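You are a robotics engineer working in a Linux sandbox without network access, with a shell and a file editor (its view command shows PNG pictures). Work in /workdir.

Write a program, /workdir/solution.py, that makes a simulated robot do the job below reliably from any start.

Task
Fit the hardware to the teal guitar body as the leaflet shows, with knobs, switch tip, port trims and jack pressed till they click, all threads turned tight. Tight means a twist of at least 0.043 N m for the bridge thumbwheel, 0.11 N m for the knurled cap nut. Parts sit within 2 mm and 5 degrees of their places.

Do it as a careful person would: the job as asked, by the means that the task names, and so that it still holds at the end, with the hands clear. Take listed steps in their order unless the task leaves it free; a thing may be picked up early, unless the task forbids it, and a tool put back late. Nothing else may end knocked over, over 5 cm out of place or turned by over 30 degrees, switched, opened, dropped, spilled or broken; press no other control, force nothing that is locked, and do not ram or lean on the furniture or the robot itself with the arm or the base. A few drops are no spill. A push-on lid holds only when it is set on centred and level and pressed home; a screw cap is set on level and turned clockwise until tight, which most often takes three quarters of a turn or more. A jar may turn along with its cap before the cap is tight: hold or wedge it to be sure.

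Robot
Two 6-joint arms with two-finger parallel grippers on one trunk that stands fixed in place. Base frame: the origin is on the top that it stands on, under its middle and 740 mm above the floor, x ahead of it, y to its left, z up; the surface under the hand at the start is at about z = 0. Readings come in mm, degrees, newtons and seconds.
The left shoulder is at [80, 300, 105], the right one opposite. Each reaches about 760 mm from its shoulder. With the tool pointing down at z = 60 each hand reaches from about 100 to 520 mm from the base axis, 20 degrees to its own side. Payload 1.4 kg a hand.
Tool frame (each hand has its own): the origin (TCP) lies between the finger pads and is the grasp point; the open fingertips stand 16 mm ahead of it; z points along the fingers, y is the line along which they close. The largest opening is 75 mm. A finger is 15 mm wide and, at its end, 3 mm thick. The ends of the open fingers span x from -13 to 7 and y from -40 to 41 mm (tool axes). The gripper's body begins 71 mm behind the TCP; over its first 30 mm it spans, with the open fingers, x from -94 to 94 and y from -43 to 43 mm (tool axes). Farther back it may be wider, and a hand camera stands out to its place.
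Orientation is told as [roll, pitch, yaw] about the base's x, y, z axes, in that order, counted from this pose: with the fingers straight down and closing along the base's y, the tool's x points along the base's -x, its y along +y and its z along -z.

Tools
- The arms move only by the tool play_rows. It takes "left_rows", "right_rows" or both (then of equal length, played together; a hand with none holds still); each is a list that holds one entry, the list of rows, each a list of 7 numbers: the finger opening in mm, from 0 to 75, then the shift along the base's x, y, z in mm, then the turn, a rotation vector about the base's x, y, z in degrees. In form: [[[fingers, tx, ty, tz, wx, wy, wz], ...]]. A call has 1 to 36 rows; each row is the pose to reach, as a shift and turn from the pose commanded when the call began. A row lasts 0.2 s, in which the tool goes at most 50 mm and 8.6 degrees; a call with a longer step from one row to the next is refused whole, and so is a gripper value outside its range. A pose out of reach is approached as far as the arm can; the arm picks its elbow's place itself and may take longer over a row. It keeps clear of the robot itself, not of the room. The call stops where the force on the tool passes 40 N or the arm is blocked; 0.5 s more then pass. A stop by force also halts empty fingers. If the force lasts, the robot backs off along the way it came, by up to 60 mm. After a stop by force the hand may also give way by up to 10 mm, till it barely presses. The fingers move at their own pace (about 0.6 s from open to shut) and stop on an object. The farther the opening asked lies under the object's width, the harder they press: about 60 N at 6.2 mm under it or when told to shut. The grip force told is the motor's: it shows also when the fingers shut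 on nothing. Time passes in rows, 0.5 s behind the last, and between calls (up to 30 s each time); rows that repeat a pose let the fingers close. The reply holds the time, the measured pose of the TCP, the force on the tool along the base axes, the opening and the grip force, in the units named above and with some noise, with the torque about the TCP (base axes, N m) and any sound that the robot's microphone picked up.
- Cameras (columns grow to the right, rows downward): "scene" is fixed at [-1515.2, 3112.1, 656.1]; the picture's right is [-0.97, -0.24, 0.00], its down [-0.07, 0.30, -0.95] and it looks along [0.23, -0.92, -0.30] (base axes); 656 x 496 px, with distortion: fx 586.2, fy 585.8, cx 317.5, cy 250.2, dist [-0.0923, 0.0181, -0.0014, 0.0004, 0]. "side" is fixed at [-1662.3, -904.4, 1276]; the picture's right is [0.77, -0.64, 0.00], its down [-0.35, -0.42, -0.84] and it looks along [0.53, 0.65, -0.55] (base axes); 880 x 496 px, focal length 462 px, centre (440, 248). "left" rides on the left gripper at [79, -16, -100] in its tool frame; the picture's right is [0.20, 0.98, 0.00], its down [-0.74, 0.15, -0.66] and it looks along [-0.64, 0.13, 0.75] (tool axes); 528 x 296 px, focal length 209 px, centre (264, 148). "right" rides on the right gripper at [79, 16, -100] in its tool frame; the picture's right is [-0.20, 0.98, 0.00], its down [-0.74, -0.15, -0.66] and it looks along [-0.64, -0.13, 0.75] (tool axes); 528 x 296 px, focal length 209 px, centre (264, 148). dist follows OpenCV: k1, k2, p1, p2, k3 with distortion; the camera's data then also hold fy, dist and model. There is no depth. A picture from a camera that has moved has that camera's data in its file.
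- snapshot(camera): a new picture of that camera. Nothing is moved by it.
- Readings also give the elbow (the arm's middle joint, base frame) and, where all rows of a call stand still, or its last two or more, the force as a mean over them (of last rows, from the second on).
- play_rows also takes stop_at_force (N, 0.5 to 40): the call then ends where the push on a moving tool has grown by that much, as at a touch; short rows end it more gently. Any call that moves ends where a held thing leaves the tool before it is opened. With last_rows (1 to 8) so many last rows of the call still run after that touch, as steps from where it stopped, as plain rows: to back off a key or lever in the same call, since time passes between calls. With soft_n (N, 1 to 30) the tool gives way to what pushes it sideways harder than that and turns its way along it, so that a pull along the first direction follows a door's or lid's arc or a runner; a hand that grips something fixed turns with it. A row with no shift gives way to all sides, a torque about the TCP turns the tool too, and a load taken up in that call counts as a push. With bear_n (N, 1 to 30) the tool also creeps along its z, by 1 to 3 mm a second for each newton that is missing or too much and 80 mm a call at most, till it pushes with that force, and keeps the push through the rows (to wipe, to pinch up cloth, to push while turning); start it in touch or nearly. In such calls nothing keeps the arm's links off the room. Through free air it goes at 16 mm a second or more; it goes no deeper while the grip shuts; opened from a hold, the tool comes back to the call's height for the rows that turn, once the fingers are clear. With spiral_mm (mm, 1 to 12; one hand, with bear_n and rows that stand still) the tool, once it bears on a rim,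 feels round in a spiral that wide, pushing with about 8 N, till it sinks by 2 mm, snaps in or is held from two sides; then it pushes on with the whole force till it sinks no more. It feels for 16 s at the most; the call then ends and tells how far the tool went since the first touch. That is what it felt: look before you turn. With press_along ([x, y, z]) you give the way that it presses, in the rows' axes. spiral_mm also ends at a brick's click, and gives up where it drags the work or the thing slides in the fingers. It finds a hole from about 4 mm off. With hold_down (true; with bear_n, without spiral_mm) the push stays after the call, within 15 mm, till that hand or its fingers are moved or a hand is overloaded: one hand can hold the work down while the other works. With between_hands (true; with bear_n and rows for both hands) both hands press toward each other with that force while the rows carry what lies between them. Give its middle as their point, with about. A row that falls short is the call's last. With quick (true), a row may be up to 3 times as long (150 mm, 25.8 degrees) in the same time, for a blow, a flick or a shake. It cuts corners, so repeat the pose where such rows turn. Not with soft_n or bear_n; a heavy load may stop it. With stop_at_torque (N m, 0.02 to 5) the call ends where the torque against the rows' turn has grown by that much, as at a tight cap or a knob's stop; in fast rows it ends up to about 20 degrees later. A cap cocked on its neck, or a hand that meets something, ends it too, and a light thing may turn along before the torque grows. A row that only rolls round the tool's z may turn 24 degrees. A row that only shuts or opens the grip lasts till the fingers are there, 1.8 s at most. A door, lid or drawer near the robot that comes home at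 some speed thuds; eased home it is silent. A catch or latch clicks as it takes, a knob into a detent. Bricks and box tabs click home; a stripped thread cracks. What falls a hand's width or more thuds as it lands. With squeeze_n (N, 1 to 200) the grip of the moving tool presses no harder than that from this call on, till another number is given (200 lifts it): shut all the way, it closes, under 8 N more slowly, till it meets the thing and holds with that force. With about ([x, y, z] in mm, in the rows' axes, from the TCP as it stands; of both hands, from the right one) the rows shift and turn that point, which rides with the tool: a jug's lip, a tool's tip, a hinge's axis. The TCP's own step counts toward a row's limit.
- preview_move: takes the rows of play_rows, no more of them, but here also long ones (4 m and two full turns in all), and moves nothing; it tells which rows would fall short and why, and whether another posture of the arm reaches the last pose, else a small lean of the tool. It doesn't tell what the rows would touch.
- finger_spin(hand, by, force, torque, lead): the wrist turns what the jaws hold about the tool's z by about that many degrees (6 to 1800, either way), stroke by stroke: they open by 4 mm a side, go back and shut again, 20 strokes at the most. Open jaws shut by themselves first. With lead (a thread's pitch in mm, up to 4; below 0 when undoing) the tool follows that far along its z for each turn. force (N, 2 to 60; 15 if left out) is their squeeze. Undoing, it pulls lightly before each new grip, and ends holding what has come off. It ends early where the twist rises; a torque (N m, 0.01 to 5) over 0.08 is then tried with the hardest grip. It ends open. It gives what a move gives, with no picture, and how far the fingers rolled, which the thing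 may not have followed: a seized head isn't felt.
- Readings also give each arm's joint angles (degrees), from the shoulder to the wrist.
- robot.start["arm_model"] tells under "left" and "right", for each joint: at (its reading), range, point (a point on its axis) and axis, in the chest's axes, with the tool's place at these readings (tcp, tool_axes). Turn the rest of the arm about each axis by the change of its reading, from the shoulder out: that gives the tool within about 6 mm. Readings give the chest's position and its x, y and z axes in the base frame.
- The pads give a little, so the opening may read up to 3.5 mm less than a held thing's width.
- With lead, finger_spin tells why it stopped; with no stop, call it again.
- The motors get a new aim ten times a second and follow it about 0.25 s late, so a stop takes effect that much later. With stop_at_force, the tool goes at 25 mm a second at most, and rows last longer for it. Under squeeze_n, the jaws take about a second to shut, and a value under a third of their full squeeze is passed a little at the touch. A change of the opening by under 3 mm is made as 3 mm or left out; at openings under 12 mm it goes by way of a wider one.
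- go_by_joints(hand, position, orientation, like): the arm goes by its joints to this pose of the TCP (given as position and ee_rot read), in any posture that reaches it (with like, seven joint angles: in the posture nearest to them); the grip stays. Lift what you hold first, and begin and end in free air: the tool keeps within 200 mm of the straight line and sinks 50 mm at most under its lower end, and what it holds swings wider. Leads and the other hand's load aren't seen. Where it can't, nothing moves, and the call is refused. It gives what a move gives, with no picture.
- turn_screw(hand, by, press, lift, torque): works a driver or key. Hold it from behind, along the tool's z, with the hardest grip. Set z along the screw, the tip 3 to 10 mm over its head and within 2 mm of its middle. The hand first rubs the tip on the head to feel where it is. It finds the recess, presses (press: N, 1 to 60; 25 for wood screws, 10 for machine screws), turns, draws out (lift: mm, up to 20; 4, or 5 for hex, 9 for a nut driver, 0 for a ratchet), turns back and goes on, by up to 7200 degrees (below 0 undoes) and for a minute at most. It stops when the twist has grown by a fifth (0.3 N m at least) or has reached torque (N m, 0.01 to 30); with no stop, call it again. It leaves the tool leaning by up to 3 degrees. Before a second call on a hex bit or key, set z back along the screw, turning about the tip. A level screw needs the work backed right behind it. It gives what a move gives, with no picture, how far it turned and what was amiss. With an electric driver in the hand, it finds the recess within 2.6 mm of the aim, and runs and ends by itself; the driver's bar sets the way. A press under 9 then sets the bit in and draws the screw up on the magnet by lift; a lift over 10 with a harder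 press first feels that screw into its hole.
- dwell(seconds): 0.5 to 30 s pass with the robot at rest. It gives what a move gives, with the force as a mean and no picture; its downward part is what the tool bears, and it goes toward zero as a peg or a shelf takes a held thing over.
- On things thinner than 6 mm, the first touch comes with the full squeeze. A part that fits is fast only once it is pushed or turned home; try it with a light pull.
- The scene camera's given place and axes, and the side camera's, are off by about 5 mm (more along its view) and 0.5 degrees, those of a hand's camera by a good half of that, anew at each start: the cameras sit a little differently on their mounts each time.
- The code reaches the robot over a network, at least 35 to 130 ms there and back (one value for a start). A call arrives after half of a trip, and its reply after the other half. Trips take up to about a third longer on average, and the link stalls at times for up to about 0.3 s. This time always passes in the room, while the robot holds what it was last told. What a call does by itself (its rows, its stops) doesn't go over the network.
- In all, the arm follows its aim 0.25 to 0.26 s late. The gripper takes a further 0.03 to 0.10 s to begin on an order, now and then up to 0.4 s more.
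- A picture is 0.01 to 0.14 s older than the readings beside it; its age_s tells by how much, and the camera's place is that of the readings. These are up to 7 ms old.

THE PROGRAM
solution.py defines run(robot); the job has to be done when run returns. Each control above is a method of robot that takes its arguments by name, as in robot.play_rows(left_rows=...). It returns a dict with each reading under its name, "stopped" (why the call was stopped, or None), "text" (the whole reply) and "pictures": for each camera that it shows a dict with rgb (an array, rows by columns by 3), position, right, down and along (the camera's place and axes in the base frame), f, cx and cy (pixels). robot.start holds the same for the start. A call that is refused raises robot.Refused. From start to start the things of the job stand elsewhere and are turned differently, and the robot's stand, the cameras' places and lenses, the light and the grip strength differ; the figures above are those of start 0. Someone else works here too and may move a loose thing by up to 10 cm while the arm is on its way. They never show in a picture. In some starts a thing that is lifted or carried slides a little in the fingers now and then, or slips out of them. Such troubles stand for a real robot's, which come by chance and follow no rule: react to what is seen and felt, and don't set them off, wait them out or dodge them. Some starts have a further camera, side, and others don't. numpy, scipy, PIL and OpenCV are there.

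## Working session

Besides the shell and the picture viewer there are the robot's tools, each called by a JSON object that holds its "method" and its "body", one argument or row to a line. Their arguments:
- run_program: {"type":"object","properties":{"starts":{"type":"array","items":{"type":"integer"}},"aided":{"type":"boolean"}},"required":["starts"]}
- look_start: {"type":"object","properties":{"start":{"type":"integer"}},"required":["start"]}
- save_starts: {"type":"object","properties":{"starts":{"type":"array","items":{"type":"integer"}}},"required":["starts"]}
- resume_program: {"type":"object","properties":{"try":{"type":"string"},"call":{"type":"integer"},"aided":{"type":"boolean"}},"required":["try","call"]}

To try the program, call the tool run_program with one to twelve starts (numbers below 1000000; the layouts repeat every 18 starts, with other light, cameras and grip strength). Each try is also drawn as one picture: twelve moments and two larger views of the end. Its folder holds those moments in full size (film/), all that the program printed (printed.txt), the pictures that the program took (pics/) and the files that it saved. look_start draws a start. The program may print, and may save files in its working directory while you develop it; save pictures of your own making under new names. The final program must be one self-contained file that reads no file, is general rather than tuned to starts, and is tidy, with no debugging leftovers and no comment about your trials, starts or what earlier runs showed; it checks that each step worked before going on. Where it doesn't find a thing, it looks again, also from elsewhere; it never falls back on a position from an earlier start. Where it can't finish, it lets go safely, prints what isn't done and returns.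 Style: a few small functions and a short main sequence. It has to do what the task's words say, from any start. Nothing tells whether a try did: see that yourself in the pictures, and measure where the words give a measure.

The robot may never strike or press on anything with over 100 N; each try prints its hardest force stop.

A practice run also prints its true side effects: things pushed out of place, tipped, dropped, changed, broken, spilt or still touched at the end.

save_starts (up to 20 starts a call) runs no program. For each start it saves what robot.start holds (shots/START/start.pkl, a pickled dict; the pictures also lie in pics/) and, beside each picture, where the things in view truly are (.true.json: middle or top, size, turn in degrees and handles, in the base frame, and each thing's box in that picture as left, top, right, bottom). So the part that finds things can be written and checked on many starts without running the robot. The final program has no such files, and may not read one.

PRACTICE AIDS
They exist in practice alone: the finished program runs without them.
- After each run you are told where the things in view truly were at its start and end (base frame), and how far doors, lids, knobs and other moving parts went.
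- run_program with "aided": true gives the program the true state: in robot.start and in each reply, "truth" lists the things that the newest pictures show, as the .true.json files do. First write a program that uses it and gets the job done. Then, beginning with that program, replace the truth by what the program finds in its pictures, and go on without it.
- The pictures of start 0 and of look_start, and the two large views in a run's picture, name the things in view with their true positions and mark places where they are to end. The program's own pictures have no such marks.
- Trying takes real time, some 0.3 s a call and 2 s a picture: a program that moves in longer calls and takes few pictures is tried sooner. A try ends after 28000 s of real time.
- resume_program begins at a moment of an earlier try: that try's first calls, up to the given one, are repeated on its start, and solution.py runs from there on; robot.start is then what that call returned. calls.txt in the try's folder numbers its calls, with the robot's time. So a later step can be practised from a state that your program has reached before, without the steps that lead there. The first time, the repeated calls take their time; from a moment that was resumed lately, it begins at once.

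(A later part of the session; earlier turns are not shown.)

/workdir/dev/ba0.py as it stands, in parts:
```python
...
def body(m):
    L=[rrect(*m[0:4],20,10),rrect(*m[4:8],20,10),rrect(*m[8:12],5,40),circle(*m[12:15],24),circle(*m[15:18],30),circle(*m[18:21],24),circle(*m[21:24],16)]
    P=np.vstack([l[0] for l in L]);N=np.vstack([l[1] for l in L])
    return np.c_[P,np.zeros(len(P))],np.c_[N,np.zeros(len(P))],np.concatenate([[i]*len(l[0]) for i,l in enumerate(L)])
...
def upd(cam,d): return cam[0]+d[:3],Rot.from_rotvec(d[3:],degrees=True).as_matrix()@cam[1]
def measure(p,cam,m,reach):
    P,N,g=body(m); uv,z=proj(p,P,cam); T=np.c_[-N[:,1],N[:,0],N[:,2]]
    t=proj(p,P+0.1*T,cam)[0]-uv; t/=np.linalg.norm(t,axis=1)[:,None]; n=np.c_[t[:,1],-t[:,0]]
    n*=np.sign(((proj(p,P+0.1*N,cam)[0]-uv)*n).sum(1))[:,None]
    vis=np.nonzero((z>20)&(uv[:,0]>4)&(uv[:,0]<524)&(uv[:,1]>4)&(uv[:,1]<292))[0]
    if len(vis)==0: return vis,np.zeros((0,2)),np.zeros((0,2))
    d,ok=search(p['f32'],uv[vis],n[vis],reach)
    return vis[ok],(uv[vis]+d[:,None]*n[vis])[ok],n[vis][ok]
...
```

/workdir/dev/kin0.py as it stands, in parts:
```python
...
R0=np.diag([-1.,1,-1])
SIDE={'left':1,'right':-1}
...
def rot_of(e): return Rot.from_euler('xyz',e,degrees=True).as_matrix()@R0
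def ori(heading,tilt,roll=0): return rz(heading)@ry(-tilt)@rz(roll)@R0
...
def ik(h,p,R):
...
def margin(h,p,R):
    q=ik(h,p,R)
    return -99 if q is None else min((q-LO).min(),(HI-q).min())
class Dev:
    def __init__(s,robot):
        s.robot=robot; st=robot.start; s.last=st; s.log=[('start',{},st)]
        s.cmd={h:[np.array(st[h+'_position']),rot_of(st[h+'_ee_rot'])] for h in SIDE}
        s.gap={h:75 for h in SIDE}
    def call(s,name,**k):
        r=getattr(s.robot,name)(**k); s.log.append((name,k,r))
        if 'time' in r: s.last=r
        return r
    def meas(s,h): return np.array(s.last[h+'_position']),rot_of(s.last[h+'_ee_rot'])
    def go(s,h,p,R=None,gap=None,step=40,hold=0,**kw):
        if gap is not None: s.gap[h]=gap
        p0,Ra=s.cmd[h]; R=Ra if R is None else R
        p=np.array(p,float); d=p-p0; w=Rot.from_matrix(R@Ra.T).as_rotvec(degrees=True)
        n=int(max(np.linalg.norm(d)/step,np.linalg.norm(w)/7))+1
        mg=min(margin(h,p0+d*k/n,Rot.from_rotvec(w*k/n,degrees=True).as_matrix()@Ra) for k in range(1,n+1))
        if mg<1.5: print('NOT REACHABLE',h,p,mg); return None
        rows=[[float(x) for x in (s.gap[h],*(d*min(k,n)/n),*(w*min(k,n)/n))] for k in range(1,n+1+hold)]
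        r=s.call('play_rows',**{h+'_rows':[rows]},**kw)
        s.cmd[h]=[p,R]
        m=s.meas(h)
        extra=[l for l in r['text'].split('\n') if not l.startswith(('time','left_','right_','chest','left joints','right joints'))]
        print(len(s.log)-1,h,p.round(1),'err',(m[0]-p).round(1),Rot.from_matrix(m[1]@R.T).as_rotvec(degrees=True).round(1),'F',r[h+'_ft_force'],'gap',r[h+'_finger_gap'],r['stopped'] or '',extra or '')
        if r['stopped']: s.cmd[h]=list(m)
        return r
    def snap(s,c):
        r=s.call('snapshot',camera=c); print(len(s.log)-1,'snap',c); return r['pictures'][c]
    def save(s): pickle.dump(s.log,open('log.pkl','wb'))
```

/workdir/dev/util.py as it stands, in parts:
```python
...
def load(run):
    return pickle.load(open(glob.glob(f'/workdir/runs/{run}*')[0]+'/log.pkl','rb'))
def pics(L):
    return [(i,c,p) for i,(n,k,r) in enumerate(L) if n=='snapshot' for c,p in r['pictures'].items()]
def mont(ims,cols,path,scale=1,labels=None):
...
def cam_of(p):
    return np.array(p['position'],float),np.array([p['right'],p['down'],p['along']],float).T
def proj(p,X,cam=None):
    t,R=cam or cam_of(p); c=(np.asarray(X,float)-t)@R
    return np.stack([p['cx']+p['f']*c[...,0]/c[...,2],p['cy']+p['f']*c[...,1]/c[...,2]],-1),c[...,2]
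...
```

```bash
cd /workdir && cat > dev/ba1.py <<'E'
import sys; sys.path.insert(0,'/workdir/dev')
from ba0 import *
from kin0 import ik,SIDE,R0,rot_of
V,m=pickle.load(open('/workdir/tmp/ba0.pkl','rb'))
AX=np.array([[0,0,1],[0,1,0],[0,1,0],[0,1,0],[1,0,0],[0,0,1.]])
PT=np.array([[0,0,0],[20,0,0],[20,0,264],[265,0,324],[265,0,250],[265,0,250.]]);Q0=np.array([0,0,90,90,0,0.])
def fk(h,q):
    R=np.eye(3);t=np.array([60,300*SIDE[h],105.]);A=[];P=[];F=[]
    for a,p,d in zip(AX,PT,q-Q0):
        A.append(R@a);P.append(R@p+t); Q=Rot.from_rotvec(a*d,degrees=True).as_matrix()
        t=t+R@(p-Q@p);R=R@Q;F.append((R,t))
    return R@[221,0,83.7]+t,R@R0,np.array(A),np.array(P),F
def torques(h,q):
    p,R,A,P,F=fk(h,q)
    C=[None,(1.47,[20,0,132]),(0.98,[140,0,315]),(0.47,[265,0,270]),(0.4,[265,0,225]),(0.7,[255,0,165])]
    tau=np.zeros(6)
    for k in range(1,6):
        c=F[k][0]@C[k][1]+F[k][1]
        for j in range(k+1): tau[j]+=A[j]@np.cross((c-P[j])/1000,[0,0,-9.81*C[k][0]])
    return tau
def mount(h):
    ps=[p for p in V if p['hand']==h]; out=[]
    for p in ps:
        R=rot_of(p['read'][h+'_ee_rot']);t=np.array(p['read'][h+'_position'])
        out.append(np.r_[R.T@(p['cam0'][0]+p['org']-t),Rot.from_matrix(R.T@p['cam0'][1]).as_rotvec()])
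    out=np.array(out); return np.median(out,0),out.std(0)
if __name__=='__main__':
  for h in SIDE: print(h,*[x.round(4).tolist() for x in mount(h)])
  for run,h in sorted(set((p['run'],p['hand']) for p in V)):
    ps=[p for p in V if p['run']==run and p['hand']==h and p['rms']<0.2]
    mt=mount(h)[0];Rm=Rot.from_rotvec(mt[3:]).as_matrix()
    for p in ps:
        R=p['cam0'][1]@Rm.T; p['q']=ik(h,p['cam0'][0]+p['org']-R@mt[:3],R); p['tau']=torques(h,p['q'])
        p['W']=np.linalg.cholesky(np.linalg.inv(p['cov']*0.5**2+np.diag([.1]*3+[.02]*3)**2)).T
    for mode in (0,1,2):
        def errs(x):
            out=[]
            for p in ps:
                dq=x[:6]+x[6:12]*p['tau']*(mode>0)+x[25:31]*np.tanh(p['tau']/0.1)*(mode>1)
                t,R=fk(h,p['q']+dq)[:2]
                ct=t+R@(mt[:3]+x[12:15]);cR=R@Rot.from_rotvec(x[15:18],degrees=True).as_matrix()@Rm
                B=Rot.from_rotvec(x[21:24],degrees=True).as_matrix()
                out.append(np.r_[B.T@(ct-p['org']-x[18:21])/(1+x[24])-p['cam'][0],Rot.from_matrix(B.T@cR@p['cam'][1].T).as_rotvec(degrees=True)])
            return np.array(out)
        sg=np.r_[[3]*6,[2]*6,[3]*3,[.5]*3,5,5,5,.01,.01,1,0.03,[1]*6]
        r=least_squares(lambda x:np.r_[np.concatenate([p['W']@e for p,e in zip(ps,errs(x))]),x/sg],np.zeros(31),loss='soft_l1')
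        x=r.x;e=errs(x)
        print(run,h,mode,len(ps),'cost',round(r.cost),'mad',1.48*np.median(abs(e),0))
        print('    off',x[:6],'comp',x[6:12],'bl',x[25:],'\n    mount',x[12:18],'body',x[18:24],'scale %.4f'%x[24])
E
time python3 dev/ba1.py
```

```text
left [78.9149, -15.8567, -100.2848, -0.5988, -0.4876, 1.3042] [0.8243, 0.6701, 0.4231, 0.0009, 0.001, 0.0007]
right [78.6037, 16.2305, -100.4249, -0.5148, -0.633, 1.6904] [0.2879, 0.2614, 0.2041, 0.0007, 0.0009, 0.0006]
005_start13 right 0 36 cost 297 mad [0.51 0.72 0.36 0.22 0.12 0.15]
    off [-1.09 -0.12 -0.17 -0.49  0.95 -0.94] comp [-0.  0. -0.  0.  0. -0.] bl [0. 0. 0. 0. 0. 0.] 
    mount [-2.15  0.08 -0.63 -0.08 -0.03  0.01] body [ 5.66  6.19 -4.23  0.01  0.02 -0.95] scale -0.0114
005_start13 right 1 36 cost 247 mad [0.4  0.39 0.21 0.12 0.09 0.11]
    off [-1.14 -0.47 -1.24 -0.38  0.9  -0.88] comp [-0.    0.04  0.19  0.07 -0.25 -0.22] bl [0. 0. 0. 0. 0. 0.] 
    mount [-2.76  0.17  0.7  -0.09  0.11 -0.  ] body [ 5.75  5.84 -4.57  0.    0.01 -0.9 ] scale -0.0124
005_start13 right 2 36 cost 210 mad [0.35 0.53 0.21 0.18 0.09 0.11]
    off [-1.11 -0.66 -0.65 -0.5   0.9  -0.9 ] comp [ 0.    0.04  0.13 -0.   -1.25 -0.01] bl [ 0.    0.11 -0.07  0.09  0.23  0.01] 
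    mount [-2.7   0.11  0.07 -0.08  0.1   0.  ] body [ 5.08  5.86 -4.35  0.    0.01 -0.91] scale -0.0129
005_start2 left 0 32 cost 296 mad [0.84 0.98 0.5  0.11 0.08 0.1 ]
    off [-0.55  0.15  0.81  0.5   1.14  0.93] comp [ 0.  0.  0.  0. -0.  0.] bl [0. 0. 0. 0. 0. 0.] 
    mount [-0.8  -0.48 -2.19  0.16  0.03  0.01] body [-4.09  7.04 -8.49 -0.02  0.24 -0.32] scale -0.0140
005_start2 left 1 32 cost 275 mad [0.95 0.62 0.47 0.11 0.14 0.12]
    off [-0.52 -0.53  1.44  0.56  1.17  0.93] comp [-0.    0.04 -0.07  0.27  0.29  1.06] bl [0. 0. 0. 0. 0. 0.] 
    mount [-1.06 -0.5  -1.76  0.2   0.04  0.01] body [-5.35  8.56 -8.07 -0.01  0.3  -0.28] scale -0.0147
005_start2 left 2 32 cost 275 mad [0.97 0.61 0.46 0.11 0.14 0.12]
    off [-0.52 -0.47  1.3   0.52  1.17  0.93] comp [-0.    0.04 -0.07  0.26  0.3   0.01] bl [ 0.   -0.05  0.13  0.04 -0.    0.13] 
    mount [-1.04 -0.5  -1.75  0.2   0.03  0.01] body [-5.33  8.58 -8.12 -0.01  0.29 -0.28] scale -0.0147
005_start2 right 0 33 cost 706 mad [0.63 0.79 0.52 0.19 0.11 0.16]
    off [-0.1   0.45 -0.73 -4.19  0.17  3.28] comp [ 0.  0.  0.  0.  0. -0.] bl [0. 0. 0. 0. 0. 0.] 
    mount [ 4.39 -2.45 -0.44  0.09 -0.04  0.07] body [22.13  7.53 -9.27 -0.01 -0.02  0.14] scale -0.0105
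005_start2 right 1 33 cost 677 mad [0.58 0.59 0.28 0.13 0.11 0.14]
    off [-0.05 -0.71 -1.   -3.98  0.22  3.26] comp [0.   0.06 0.1  0.2  0.83 2.37] bl [0. 0. 0. 0. 0. 0.] 
    mount [ 3.95 -2.67  1.78  0.05  0.02  0.08] body [20.43  6.67 -8.37 -0.01 -0.01  0.16] scale -0.0125
005_start2 right 2 33 cost 675 mad [0.6  0.66 0.36 0.13 0.11 0.14]
    off [-0.02 -0.66 -0.96 -3.82  0.21  3.23] comp [-0.    0.06  0.1   0.23  0.45 -0.06] bl [-0.   -0.07 -0.1  -0.11  0.08  0.28] 
    mount [ 3.89 -2.7   1.41  0.04  0.02  0.08] body [20.23  6.63 -7.76 -0.01 -0.01  0.16] scale -0.0122
005_start6 left 0 36 cost 285 mad [0.4  0.8  0.49 0.14 0.13 0.11]
    off [-0.2   0.16 -0.79  2.39 -0.61  4.67] comp [ 0. -0. -0.  0. -0. -0.] bl [0. 0. 0. 0. 0. 0.] 
    mount [-0.41 -3.81 -1.35 -0.2   0.02  0.07] body [-5.87  3.43 -1.46 -0.    0.01 -0.69] scale -0.0116
005_start6 left 1 36 cost 246 mad [0.33 0.79 0.44 0.15 0.08 0.11]
    off [-0.22 -0.08 -1.01  2.16 -0.62  4.71] comp [ 0.    0.03  0.08  0.27  0.18 -0.37] bl [0. 0. 0. 0. 0. 0.] 
    mount [-0.68 -3.71  0.56 -0.22  0.06  0.08] body [-5.83  3.35 -3.61 -0.01  0.01 -0.67] scale -0.0131
005_start6 left 2 36 cost 202 mad [0.27 0.82 0.31 0.16 0.06 0.12]
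    off [-0.22 -0.23 -0.41  1.95 -0.62  4.73] comp [-0.    0.03  0.02  0.16 -0.26  0.05] bl [-0.    0.09 -0.05  0.12  0.1   0.01] 
    mount [-0.62 -3.69  0.48 -0.21  0.04  0.07] body [-6.28  3.28 -4.17 -0.01  0.01 -0.65] scale -0.0140
real	1m7.332s
user	1m7.381s
sys	0m0.080s
```

```bash
cd /workdir && cat > dev/ba2.py <<'E'
import sys; sys.path.insert(0,'/workdir/dev')
from ba1 import *
def rv(w):
    w=np.radians(w); return Rot.from_rotvec(w).as_matrix()
def fkb(h,q,dl=np.zeros(5)):
    n=len(q);R=np.tile(np.eye(3),(n,1,1));t=np.tile([60,300*SIDE[h],105.],(n,1))
    P=PT.astype(float).copy(); P[1:,0]+=dl[0];P[2:,2]+=dl[1];P[3:,0]+=dl[2];P[3:,2]+=dl[3];P[4:,2]+=dl[4]
    for j in range(6):
        Q=rv((q[:,j]-Q0[j])[:,None]*AX[j]); t=t+np.einsum('nij,nj->ni',R,P[j]-Q@P[j]);R=R@Q
    return R@(P[5]+[-44,0,-166.3])+t,R@R0
MT={h:mount(h)[0] for h in SIDE}
for run,h in sorted(set((p['run'],p['hand']) for p in V)):
    ps=[p for p in V if p['run']==run and p['hand']==h and p['rms']<0.2]
    L=load(run)
    cmd=[np.array(L[0][2][h+'_position']),rot_of(L[0][2][h+'_ee_rot'])];S={};qb=ik(h,*cmd)
    for i,(n,k,r) in enumerate(L):
        if n=='play_rows' and h+'_rows' in k:
            for row in k[h+'_rows'][0]:
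                c=[cmd[0]+row[1:4],rv(row[4:7])@cmd[1]]; qc=ik(h,*c); qb=np.clip(qb,qc-0.5,qc+0.5)
            cmd=c
        S[i]=(qc,(qc-qb)/0.5) if i>2 and 'qc' in dir() else None
    mt=MT[h];Rm=Rot.from_rotvec(mt[3:]).as_matrix()
    for p in ps:
        R=p['cam0'][1]@Rm.T; p['q']=ik(h,p['cam0'][0]+p['org']-R@mt[:3],R); p['tau']=torques(h,p['q'])
        p['W']=np.linalg.cholesky(np.linalg.inv(p['cov']*0.5**2+np.diag([.1]*3+[.02]*3)**2)).T
    q=np.array([p['q'] for p in ps]);tau=np.array([p['tau'] for p in ps]);W=np.array([p['W'] for p in ps])
    dr=np.array([S[p['i']][1] for p in ps]); lag=np.array([S[p['i']][0] for p in ps])-q
    ct0=np.array([p['cam'][0] for p in ps]);cR0=np.array([p['cam'][1] for p in ps]);org=ps[0]['org']
    print('==',run,h,len(ps),'lag*dir',np.mean(lag*dr,0),'sd',np.std(lag-dr*np.mean(lag*dr,0),0),'mean',lag.mean(0))
    for name,on in (('base',''),('dir','d'),('dir+sign','ds'),('dir+sign+len','dsl'),('dir+sign+tilt','dst'),('dir+sign+sin','dsn')):
        def errs(x):
            dq=x[:6]+x[6:12]*tau+x[25:31]*np.tanh(tau/0.2)*('s' in on)+x[31:37]*dr*('d' in on)+(x[42:48]*np.sin(np.radians(q-q.mean(0)))+x[48:54]*(np.cos(np.radians(q-q.mean(0)))-1))*('n' in on)
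            t,R=fkb(h,q+dq,x[37:42]*('l' in on))
            ct=t+R@(mt[:3]+x[12:15]);cR=R@rv(x[15:18])@Rm
            B=rv(x[21:24]*['t' in on,'t' in on,0])
            return np.c_[(ct-org-x[18:21])@B/(1+x[24])-ct0,Rot.from_matrix(B.T@cR@cR0.transpose(0,2,1)).as_rotvec(degrees=True)]
        sg=np.r_[[5]*6,[.5]*6,[5]*3,[.5]*3,30,30,30,1,1,1,0.03,[1]*6,[1]*6,[3]*5,[1]*12]
        def res(x):
            e=np.einsum('nij,nj->ni',W,errs(x)); s=np.sqrt((e**2).mean(1,keepdims=True)); return np.r_[(e/np.sqrt(1+s/2)).ravel(),x/sg]
        r=least_squares(res,np.zeros(54));x=r.x;e=errs(x)
        print(name,'cost',round(r.cost),'mad',1.48*np.median(abs(e),0), x[37:42] if 'l' in on else x[21:23] if 't' in on else x[42:] if 'n' in on else '')
        if on=='ds': print('    off',x[:6],'comp',x[6:12],'sign',x[25:31],'dir',x[31:37],'\n    mount',x[12:18],'body',x[18:21],'scale %.4f'%x[24])
E
time python3 dev/ba2.py
```

```text
== 005_start13 right 36 lag*dir [0.04 0.1  0.1  0.11 0.16 0.19] sd [0.3  0.25 0.25 0.22 0.17 0.28] mean [ 0.03 -0.09  0.17 -0.11  0.   -0.03]
base cost 254 mad [0.41 0.5  0.23 0.13 0.09 0.11] 
dir cost 189 mad [0.37 0.36 0.37 0.15 0.11 0.07] 
dir+sign cost 161 mad [0.34 0.43 0.36 0.15 0.09 0.07] 
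    off [-0.25 -0.58 -0.72 -0.57  0.92 -0.85] comp [ 0.    0.03  0.12  0.05 -0.99 -0.02] sign [-0.    0.18 -0.03  0.1   0.23 -0.33] dir [-0.08 -0.02 -0.    0.01 -0.08 -0.04] 
    mount [-2.58  0.06  0.45 -0.09  0.06 -0.  ] body [ 5.62 10.54 -4.88] scale -0.0123
dir+sign+len cost 159 mad [0.3  0.44 0.35 0.14 0.1  0.08] [-0.52  0.13  0.32  0.08 -1.28]
dir+sign+tilt cost 129 mad [0.27 0.48 0.35 0.09 0.1  0.1 ] [0.02 0.81]
dir+sign+sin cost 139 mad [0.34 0.45 0.35 0.17 0.12 0.07] [ 0.31 -0.9   0.37  0.34  0.42 -0.03  0.64  0.31  0.07  0.61  0.15  0.07]
== 005_start2 left 32 lag*dir [0.   0.14 0.17 0.11 0.12 0.11] sd [0.19 0.29 0.39 0.3  0.13 0.21] mean [ 0.01 -0.2   0.22  0.02  0.01  0.01]
base cost 297 mad [1.04 0.75 0.59 0.18 0.19 0.11] 
dir cost 239 mad [0.89 0.7  0.47 0.11 0.21 0.16] 
dir+sign cost 233 mad [0.86 0.66 0.58 0.09 0.21 0.14] 
    off [-0.27 -0.2   0.54  0.53  1.27  0.9 ] comp [ 0.    0.02  0.02 -0.04 -0.48 -0.01] sign [-0.   -0.01  0.02  0.24  0.12 -0.32] dir [-0.1  -0.03  0.01  0.   -0.08 -0.05] 
    mount [-1.27 -0.52 -2.42  0.16  0.02  0.01] body [-2.51  9.15 -6.13] scale -0.0161
dir+sign+len cost 232 mad [0.84 0.7  0.51 0.09 0.19 0.15] [-0.18  0.22  0.61  0.12 -0.86]
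dir+sign+tilt cost 171 mad [0.82 0.66 0.48 0.11 0.12 0.13] [0.11 0.7 ]
dir+sign+sin cost 221 mad [0.85 0.79 0.53 0.12 0.19 0.13] [ 0.21  0.96  0.21  0.19  0.12 -0.09 -0.64  0.    0.13 -0.06  0.56 -0.13]
== 005_start2 right 33 lag*dir [0.03 0.05 0.03 0.06 0.1  0.14] sd [0.13 0.32 0.52 0.36 0.12 0.17] mean [-0.03  0.09 -0.06  0.   -0.02 -0.03]
base cost 1010 mad [0.48 0.53 0.34 0.14 0.12 0.14] 
dir cost 898 mad [0.42 0.68 0.36 0.16 0.07 0.14] 
dir+sign cost 892 mad [0.46 0.67 0.34 0.16 0.09 0.12] 
    off [-0.26 -0.08 -1.41 -3.9   0.25  3.27] comp [ 0.    0.03  0.11  0.1  -0.11  0.02] sign [ 0.   -0.   -0.06  0.01  0.23  0.47] dir [-0.09  0.01  0.01 -0.   -0.04 -0.04] 
    mount [ 3.87 -2.67  1.    0.05  0.01  0.04] body [22.23  6.34 -7.87] scale -0.0136
dir+sign+len cost 887 mad [0.45 0.71 0.42 0.15 0.08 0.11] [-3.51 -0.82  0.82 -0.02 -0.14]
dir+sign+tilt cost 878 mad [0.42 0.52 0.31 0.1  0.08 0.1 ] [-0.14 -0.18]
dir+sign+sin cost 868 mad [0.39 0.56 0.35 0.1  0.08 0.06] [ 0.34  0.2   0.54  0.4  -0.57 -0.09 -0.19  0.24 -0.31 -0.12 -0.64 -0.12]
== 005_start6 left 36 lag*dir [ 0.08  0.02  0.06 -0.02  0.18  0.13] sd [0.36 0.29 0.33 0.26 0.3  0.44] mean [-0.02  0.05  0.01 -0.2  -0.01 -0.12]
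base cost 254 mad [0.38 0.84 0.43 0.16 0.08 0.12] 
dir cost 226 mad [0.35 0.7  0.42 0.17 0.07 0.14] 
dir+sign cost 183 mad [0.29 0.84 0.31 0.17 0.09 0.13] 
    off [ 0.44 -0.19 -0.4   1.93 -0.62  4.67] comp [-0.    0.03  0.01  0.04 -0.6  -0.01] sign [ 0.    0.11 -0.02  0.18  0.26 -0.11] dir [-0.03 -0.05 -0.01  0.    0.06 -0.02] 
    mount [-0.57 -3.79 -0.1  -0.22  0.06  0.04] body [-6.12  6.63 -3.71] scale -0.0135
dir+sign+len cost 179 mad [0.33 0.76 0.29 0.17 0.08 0.13] [-1.2  -0.23  0.7   0.36 -0.85]
dir+sign+tilt cost 154 mad [0.27 0.53 0.28 0.1  0.05 0.12] [-0.13  0.79]
dir+sign+sin cost 155 mad [0.28 0.72 0.35 0.17 0.08 0.09] [ 0.29 -0.87  0.4   0.49  0.28 -0.02  1.19  0.23 -0.08 -0.51 -0.35  0.12]
real	0m5.592s
user	0m10.324s
sys	0m0.296s
```

```bash
cd /workdir && cat > dev/ba3.py <<'E'
import sys; sys.path.insert(0,'/workdir/dev')
from ba0 import *
V,m=pickle.load(open('/workdir/tmp/ba0.pkl','rb'))
for p in V: p['f32']=p['rgb'].astype(np.float32)
G=body(m)[2]
def pj(p,X,cam,k):
    c=(X-cam[0])@cam[1]; u=c[:,:2]/c[:,2:]; u=u*(1+k[3]/100*(u**2).sum(1,keepdims=True))
    return u*p['f']*(1+k[0]/100)+[p['cx']+k[1],p['cy']+k[2]]
keys=sorted(set((p['run'],p['hand']) for p in V)); NP=24+7+5*4
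y=np.zeros(NP)
for p in V:
    i,q,n=measure(p,p['cam'],m,2); P,N,g=body(m)
    out=np.sign(((proj(p,P[i]+0.1*N[i],p['cam'])[0]-proj(p,P[i],p['cam'])[0])*n).sum(1)); p['obs']=i,q,n
sg=np.r_[[1]*24,[3]*7,[2,3,3,2,1]*4]
for it in range(5):
    H=np.diag(0.1/sg**2);b=H@y;ob=[];st=[]
    for p in V:
        i,q,n=p['obs'];kk=31+5*keys.index((p['run'],p['hand']))
        def res(x):
            z=y+x[6:];X=body(m+z[:24])[0][i];X[:,2]=z[24:31][G[i]]
            return ((pj(p,X,upd(p['cam'],x[:6]),z[kk:kk+4])-q)*n).sum(1)+z[kk+4]
        r=res(np.zeros(NP+6)); J=np.zeros((len(r),NP+6))
        for k in list(range(37))+list(range(6+kk,11+kk)): J[:,k]=(res(np.eye(NP+6)[k]*1e-3)-r)/1e-3
        w=1/(1+(r/0.3)**2); A=J.T@(J*w[:,None]);A[:6,:6]+=np.eye(6)*1e-3; g=J.T@(w*r)
        Ai=np.linalg.inv(A[:6,:6]);S=A[6:,:6]@Ai; H=H+A[6:,6:]-S@A[:6,6:]; b=b+g[6:]-S@g[:6]; ob.append(r);st.append((Ai,A[:6,6:],g[:6]))
    d=-np.linalg.solve(H,b);y+=d
    for p,(Ai,B,g) in zip(V,st): p['cam']=upd(p['cam'],-Ai@(g+B@d))
    print(np.median(abs(np.concatenate(ob))))
print(m+y[:24],'\nz',y[24:31]);print(keys);print(y[31:].reshape(4,5))
ims=[]
for p in V[::12][:12]:
    im=cv2.resize(p['rgb'][:200],None,fx=1.2,fy=1.2); i,q,n=p['obs']; r=((proj(p,body(m)[0][i],p['cam'])[0]-q)*n).sum(1)
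    ims.append(p['rgb'])
mont([cv2.resize(V[k]['rgb'][20:110,200:340],None,fx=5,fy=5,interpolation=cv2.INTER_NEAREST) for k in(3,40,80,120)],2,'/workdir/tmp/a.png')
E
time python3 dev/ba3.py
```

```text
0.10230452567338068
0.094353558985963
0.09433032421811718
0.09499863354548994
0.09515730801927035
[  -8.17    2.23   36.25   20.28   -8.18  -82.89   36.24   20.28 -104.59   50.89   13.     76.62  109.43   68.1    12.42  101.28   28.58   16.51   86.12  -16.02   12.43 -147.18   66.02    7.68] 
z [-0.17 -0.29  0.22 -0.03 -0.07 -0.08  0.51]
[('005_start13', 'right'), ('005_start2', 'left'), ('005_start2', 'right'), ('005_start6', 'left')]
[[ 0.02 -0.03 -0.01 -0.04 -0.14]
 [ 0.19  0.16  0.64  0.05 -0.22]
 [ 0.   -0.01  0.62 -0.13 -0.15]
 [-0.21  0.08 -0.32 -0.04 -0.11]]
real	0m10.980s
user	0m10.859s
sys	0m0.324s
```

View /workdir/tmp/a.png

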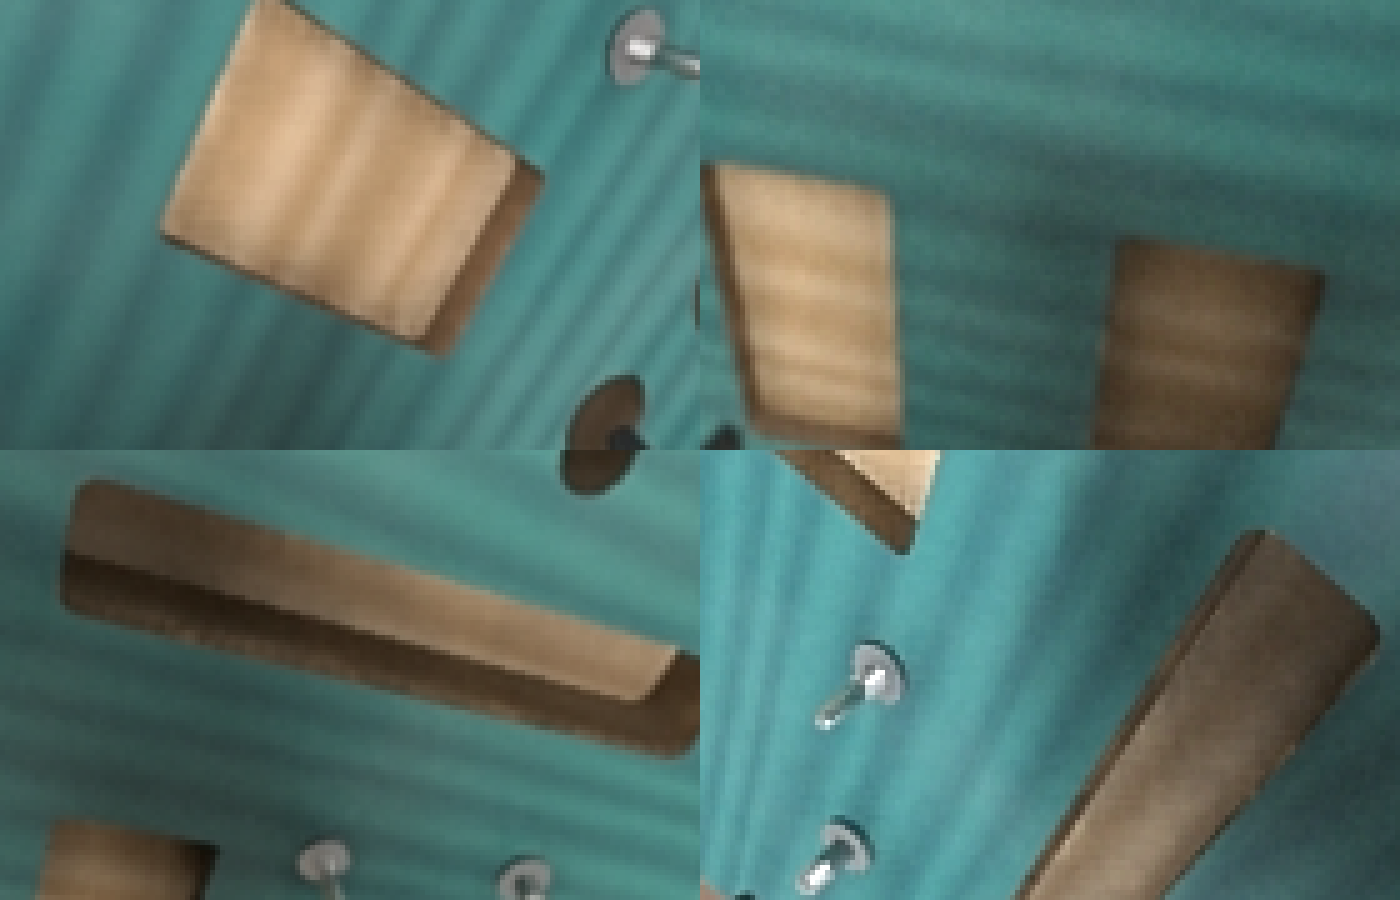

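```bash
cd /workdir
sed -i "s/^        print(len(s.log)-1,h,p.round(1)/        if r['stopped'] or extra or s.verbose: print(len(s.log)-1,h,p.round(1)/; s/print(len(s.log)-1,'snap',c); //; s/^class Dev:/class Dev:\n    verbose=False/" dev/kin0.py
cat > dev/e3.py <<'E'
def look_pose(h,target,dist,heading,tilt,roll,row=90):
    R=ori(heading,tilt,roll); s=SIDE[h]
    cam=np.array([79,-16*s,-100.]); al=np.array([-.64,.13*s,.75]); dn=np.array([-.74,.15*s,-.66])
    d=al+dn*(row-148)/209; d/=np.linalg.norm(d)
    return np.array(target)-R@(cam+d*dist),R
PTS=np.array([[0,0,16],[0,40,16],[0,-40,16],[95,0,-95]]+[[x,y,z] for x in(-94,70) for y in(-70,70) for z in(-71,-130)],float)
def run(robot):
    D=Dev(robot)
    by,parts=CFG[round(robot.start['pictures']['scene']['position'][0]/100)]
    def clear(p,R):
        q=p+PTS@R.T
        floor=np.where((abs(q[:,1]-by)<215)&(abs(q[:,0]-358)<200),72,48)
        return (q[:,2]>floor).all() and (q[:,0]-0.5*q[:,2]).max()<530 and np.hypot(q[:,0],q[:,1]).min()>110
    def path_ok(h,a,b):
        w=Rot.from_matrix(b[1]@a[1].T).as_rotvec()
        for t in np.linspace(1,0,20):
            p=a[0]+(b[0]-a[0])*t;R=Rot.from_rotvec(w*t).as_matrix()@a[1]
            if not clear(p,R) or margin(h,p,R)<3: return False
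        return True
    rng=np.random.default_rng(int(abs(by))+7)
    def views(h,n,gen,tag):
        k=0
        for it in range(6000):
            b=gen()
            if Rot.from_matrix(b[1]@D.cmd[h][1].T).magnitude()>np.radians(150) or not path_ok(h,D.cmd[h],b):
                if it%500==499:
                    b=(np.array([330,300*SIDE[h],170.]),ori(0,25,rng.uniform(-60,60)))
                    if path_ok(h,D.cmd[h],b): D.go(h,*b)
                continue
            D.go(h,b[0],b[1],hold=3); D.snap(h); D.log[-1][1]['tag']=tag; k+=1
            if k==n: break
    def home(h):
        for p,R in [(np.array([x,300*SIDE[h],170.]),ori(0,25,r)) for r in(0,40,-40,80,-80) for x in (330,280,400)]:
            if path_ok(h,D.cmd[h],(p,R)): D.go(h,p,R); break
        D.go(h,[330,300*SIDE[h],170.],ori(0,25))
    for h in ('left','right'):
        o='left' if h=='right' else 'right'
        D.go(o,[200,560*SIDE[o],140],ori(60*SIDE[o],10))
        D.go(h,[380,300*SIDE[h],150],ori(0,15))
        az=lambda tg:np.degrees(np.arctan2(tg[1]-300*SIDE[h],tg[0]-60))
        def gb():
            tg=[358+rng.uniform(-130,70),by+rng.uniform(-70,70),45]
            return look_pose(h,tg,rng.uniform(130,280),az(tg)+rng.uniform(-40,40),rng.uniform(-15,45),rng.uniform(-100,100))
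        views(h,14,gb,'body'); home(h)
        for name,tg in parts[h]:
            views(h,7,lambda:look_pose(h,tg,rng.uniform(85,135),az(tg)+rng.uniform(-90,90),rng.uniform(0,60),rng.uniform(-60,60),rng.uniform(35,90)),name)
        home(h)
        for g in(75,55,35,20,10,0,75):
            D.go(h,D.cmd[h][0],gap=g,hold=4); D.snap(h); D.log[-1][1]['tag']='finger'
    if by==1:
        D.go('left',[330,150,150],ori(-60,40)); D.go('right',[300,-130,150],ori(50,45))
        for p,R,g in (([380,-20,190],ori(-60,40),75),([380,-20,190],ori(-60,40,-90),75),([380,-20,190],ori(-60,40,-90),10),([380,-20,190],ori(-60,40,0),10),([380,-20,190],ori(-60,40,90),10),([380,-20,190],ori(-60,40,90),75)):
            D.go('left',p,R,gap=g,hold=3); D.snap('right'); D.log[-1][1]['tag']='other'
    D.save()
CFG={-9:(1,{'left':[('tail',[383,272,6]),('knob',[387,498,9]),('large',[432,438,8])],'right':[('black',[283,-317,12]),('jack',[246,-416,10]),('ring',[330,-474,4]),('wheel',[379,-372,23])]}),
 -17:(101,{'left':[('bridge',[233,401,6]),('panel',[320,432,18]),('panel',[400,395,18]),('small',[501,348,8])],'right':[('silver',[291,-142,12]),('ring',[366,-254,4]),('jack',[452,-267,10]),('tip',[316,-328,28])]})}
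E
cat dev/kin0.py dev/e3.py > solution.py
```

```text
(no output)
```

{"method": "run_program", "body": {
  "starts": [2,9],
  "aided": true
}}

```text
start 2: the program ran to its end; ended at 376 s after 232 calls; force stops 0; side effects: none; picture: runs/006_start2/film.png
truly, at the start (base frame, mm): open black pickup middle [283.0, -317.0, 12.0], turned 170.0 degrees; covered silver pickup middle [503.0, -266.0, 12.0], turned 168.0 degrees; pickup ring middle [152.0, -230.0, 4.0], turned 96.0 degrees; pickup ring middle [330.0, -474.0, 4.0], turned -129.0 degrees; gold bridge middle [124.0, 168.0, 6.0], turned -122.0 degrees; silver tailpiece middle [383.0, 272.0, 6.0], turned 90.0 degrees; control panel middle [565.0, 328.0, 18.0], turned -21.0 degrees; black knob middle [445.0, 533.0, 9.0], turned 73.0 degrees; black knob middle [459.0, 231.0, 9.0], turned -156.0 degrees; black knob middle [387.0, 498.0, 9.0], turned 96.0 degrees; bridge thumbwheel middle [359.0, -374.0, 23.0], turned -86.0 degrees; knurled cap nut middle [439.0, -368.0, 27.0], turned -86.0 degrees; bridge thumbwheel middle [399.0, -371.0, 23.0], turned -86.0 degrees; knurled cap nut middle [479.0, -365.0, 27.0], turned -86.0 degrees; amber switch tip middle [519.0, -362.0, 29.0], turned -86.0 degrees; jack socket middle [246.0, -416.0, 10.0], turned 71.0 degrees
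truly, at the end (base frame, mm): open black pickup middle [283.0, -317.0, 12.0], turned 170.0 degrees; covered silver pickup middle [503.0, -266.0, 12.0], turned 168.0 degrees; pickup ring middle [152.0, -230.0, 4.0], turned 96.0 degrees; pickup ring middle [330.0, -474.0, 4.0], turned -129.0 degrees; gold bridge middle [124.0, 168.0, 6.0], turned -122.0 degrees; silver tailpiece middle [383.0, 272.0, 6.0], turned 90.0 degrees; control panel middle [565.0, 328.0, 18.0], turned -21.0 degrees; black knob middle [445.0, 533.0, 9.0], turned 73.0 degrees; black knob middle [459.0, 231.0, 9.0], turned -156.0 degrees; black knob middle [204.0, 254.0, 9.0], turned 145.0 degrees; black knob middle [387.0, 498.0, 9.0], turned 96.0 degrees; jack socket middle [246.0, -416.0, 10.0], turned 71.0 degrees; small port trim middle [313.0, 407.0, 8.0], turned 51.0 degrees; large port trim middle [432.0, 438.0, 8.0], turned 2.0 degrees; small port trim middle [216.0, 387.0, 8.0], turned -50.0 degrees; teal guitar body middle [358.0, 1.0, 29.0], turned -90.0 degrees

start 9: the program ran to its end; ended at 383 s after 218 calls; force stops 0; side effects: none; picture: runs/006_start9/film.png
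truly, at the start (base frame, mm): open black pickup middle [186.0, -159.0, 12.0], turned -8.0 degrees; covered silver pickup middle [291.0, -142.0, 12.0], turned -152.0 degrees; pickup ring middle [366.0, -254.0, 4.0], turned -89.0 degrees; pickup ring middle [528.0, -178.0, 4.0], turned 169.0 degrees; gold bridge middle [233.0, 401.0, 6.0], turned 2.0 degrees; silver tailpiece middle [323.0, 521.0, 6.0], turned 75.0 degrees; control panel middle [358.0, 415.0, 18.0], turned 155.0 degrees; black knob middle [229.0, 498.0, 9.0], turned 29.0 degrees; black knob middle [486.0, 431.0, 9.0], turned 122.0 degrees; black knob middle [283.0, 311.0, 9.0], turned -151.0 degrees; amber switch tip middle [336.0, -325.0, 29.0], turned -82.0 degrees; jack socket middle [452.0, -267.0, 10.0], turned -37.0 degrees; small port trim middle [501.0, 348.0, 8.0], turned -44.0 degrees; large port trim middle [586.0, 443.0, 8.0], turned -40.0 degrees; small port trim middle [608.0, 531.0, 8.0], turned 173.0 degrees; peg board middle [277.0, -333.0, 13.0], turned -82.0 degrees
truly, at the end (base frame, mm): open black pickup middle [186.0, -159.0, 12.0], turned -8.0 degrees; covered silver pickup middle [291.0, -142.0, 12.0], turned -152.0 degrees; pickup ring middle [366.0, -254.0, 4.0], turned -89.0 degrees; pickup ring middle [528.0, -178.0, 4.0], turned 169.0 degrees; gold bridge middle [233.0, 401.0, 6.0], turned 2.0 degrees; silver tailpiece middle [323.0, 521.0, 6.0], turned 75.0 degrees; control panel middle [358.0, 415.0, 18.0], turned 155.0 degrees; black knob middle [486.0, 431.0, 9.0], turned 122.0 degrees; amber switch tip middle [336.0, -325.0, 29.0], turned -82.0 degrees; jack socket middle [452.0, -267.0, 10.0], turned -37.0 degrees; small port trim middle [501.0, 348.0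, 8.0], turned -44.0 degrees; large port trim middle [586.0, 443.0, 8.0], turned -40.0 degrees; small port trim middle [608.0, 531.0, 8.0], turned 173.0 degrees; peg board middle [277.0, -333.0, 13.0], turned -82.0 degrees; lid middle [615.0, -450.0, 88.0], turned -90.0 degrees; biscuit tin middle [615.0, -450.0, 43.0], turned -90.0 degrees
```

```bash
cd /workdir; cat > dev/crops.py <<'E'
import sys; sys.path.insert(0,'/workdir/dev')
from util import *
TG={'006_start2':{'tail':[383,272,6],'knob':[387,498,9],'large':[432,438,8],'black':[283,-317,12],'jack':[246,-416,10],'ring':[330,-474,4],'wheel':[379,-372,23]},
'006_start9':{'bridge':[233,401,6],'panel':[358,415,18],'small':[501,348,8],'silver':[291,-142,12],'ring':[366,-254,4],'jack':[452,-267,10],'tip':[316,-328,28]}}
def aim(p,X,half,n=300,cam=None):
    t,R=cam or cam_of(p); z=np.array(X,float)-t; d=np.linalg.norm(z); z/=d; x=np.cross(z,[0,0,1.]);x/=np.linalg.norm(x);y=np.cross(z,x)
    s=np.linspace(-half,half,n); uv,_=proj(p,np.array(X)+s[None,:,None]*x+s[:,None,None]*y,(t,R)); uv=(uv-.5).astype(np.float32)
    return cv2.remap(p['rgb'],uv[...,0],uv[...,1],cv2.INTER_CUBIC)
def sheet(items,path,n=270):
    ims=[];lab=[]
    for run,tag,half in items:
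        L=load(run); k=[(i,p) for i,c,p in pics(L) if L[i][1].get('tag')==tag][:7]
        for i,p in k: ims.append(aim(p,TG[run][tag],half,n));lab.append(f'{tag} {i}')
        for _ in range(7-len(k)): ims.append(ims[-1]*0);lab.append('')
    mont(ims,7,path,1,lab)
if __name__=='__main__':
    a,b='006_start2','006_start9'
    sheet([(a,'knob',28),(a,'large',35),(b,'small',30),(a,'jack',30),(b,'jack',30)],'/workdir/tmp/a.png')
    sheet([(a,'black',52),(b,'silver',52),(a,'ring',60),(a,'tail',62),(b,'bridge',55)],'/workdir/tmp/b.png')
E
python3 dev/crops.py
```

```text
(no output)
```

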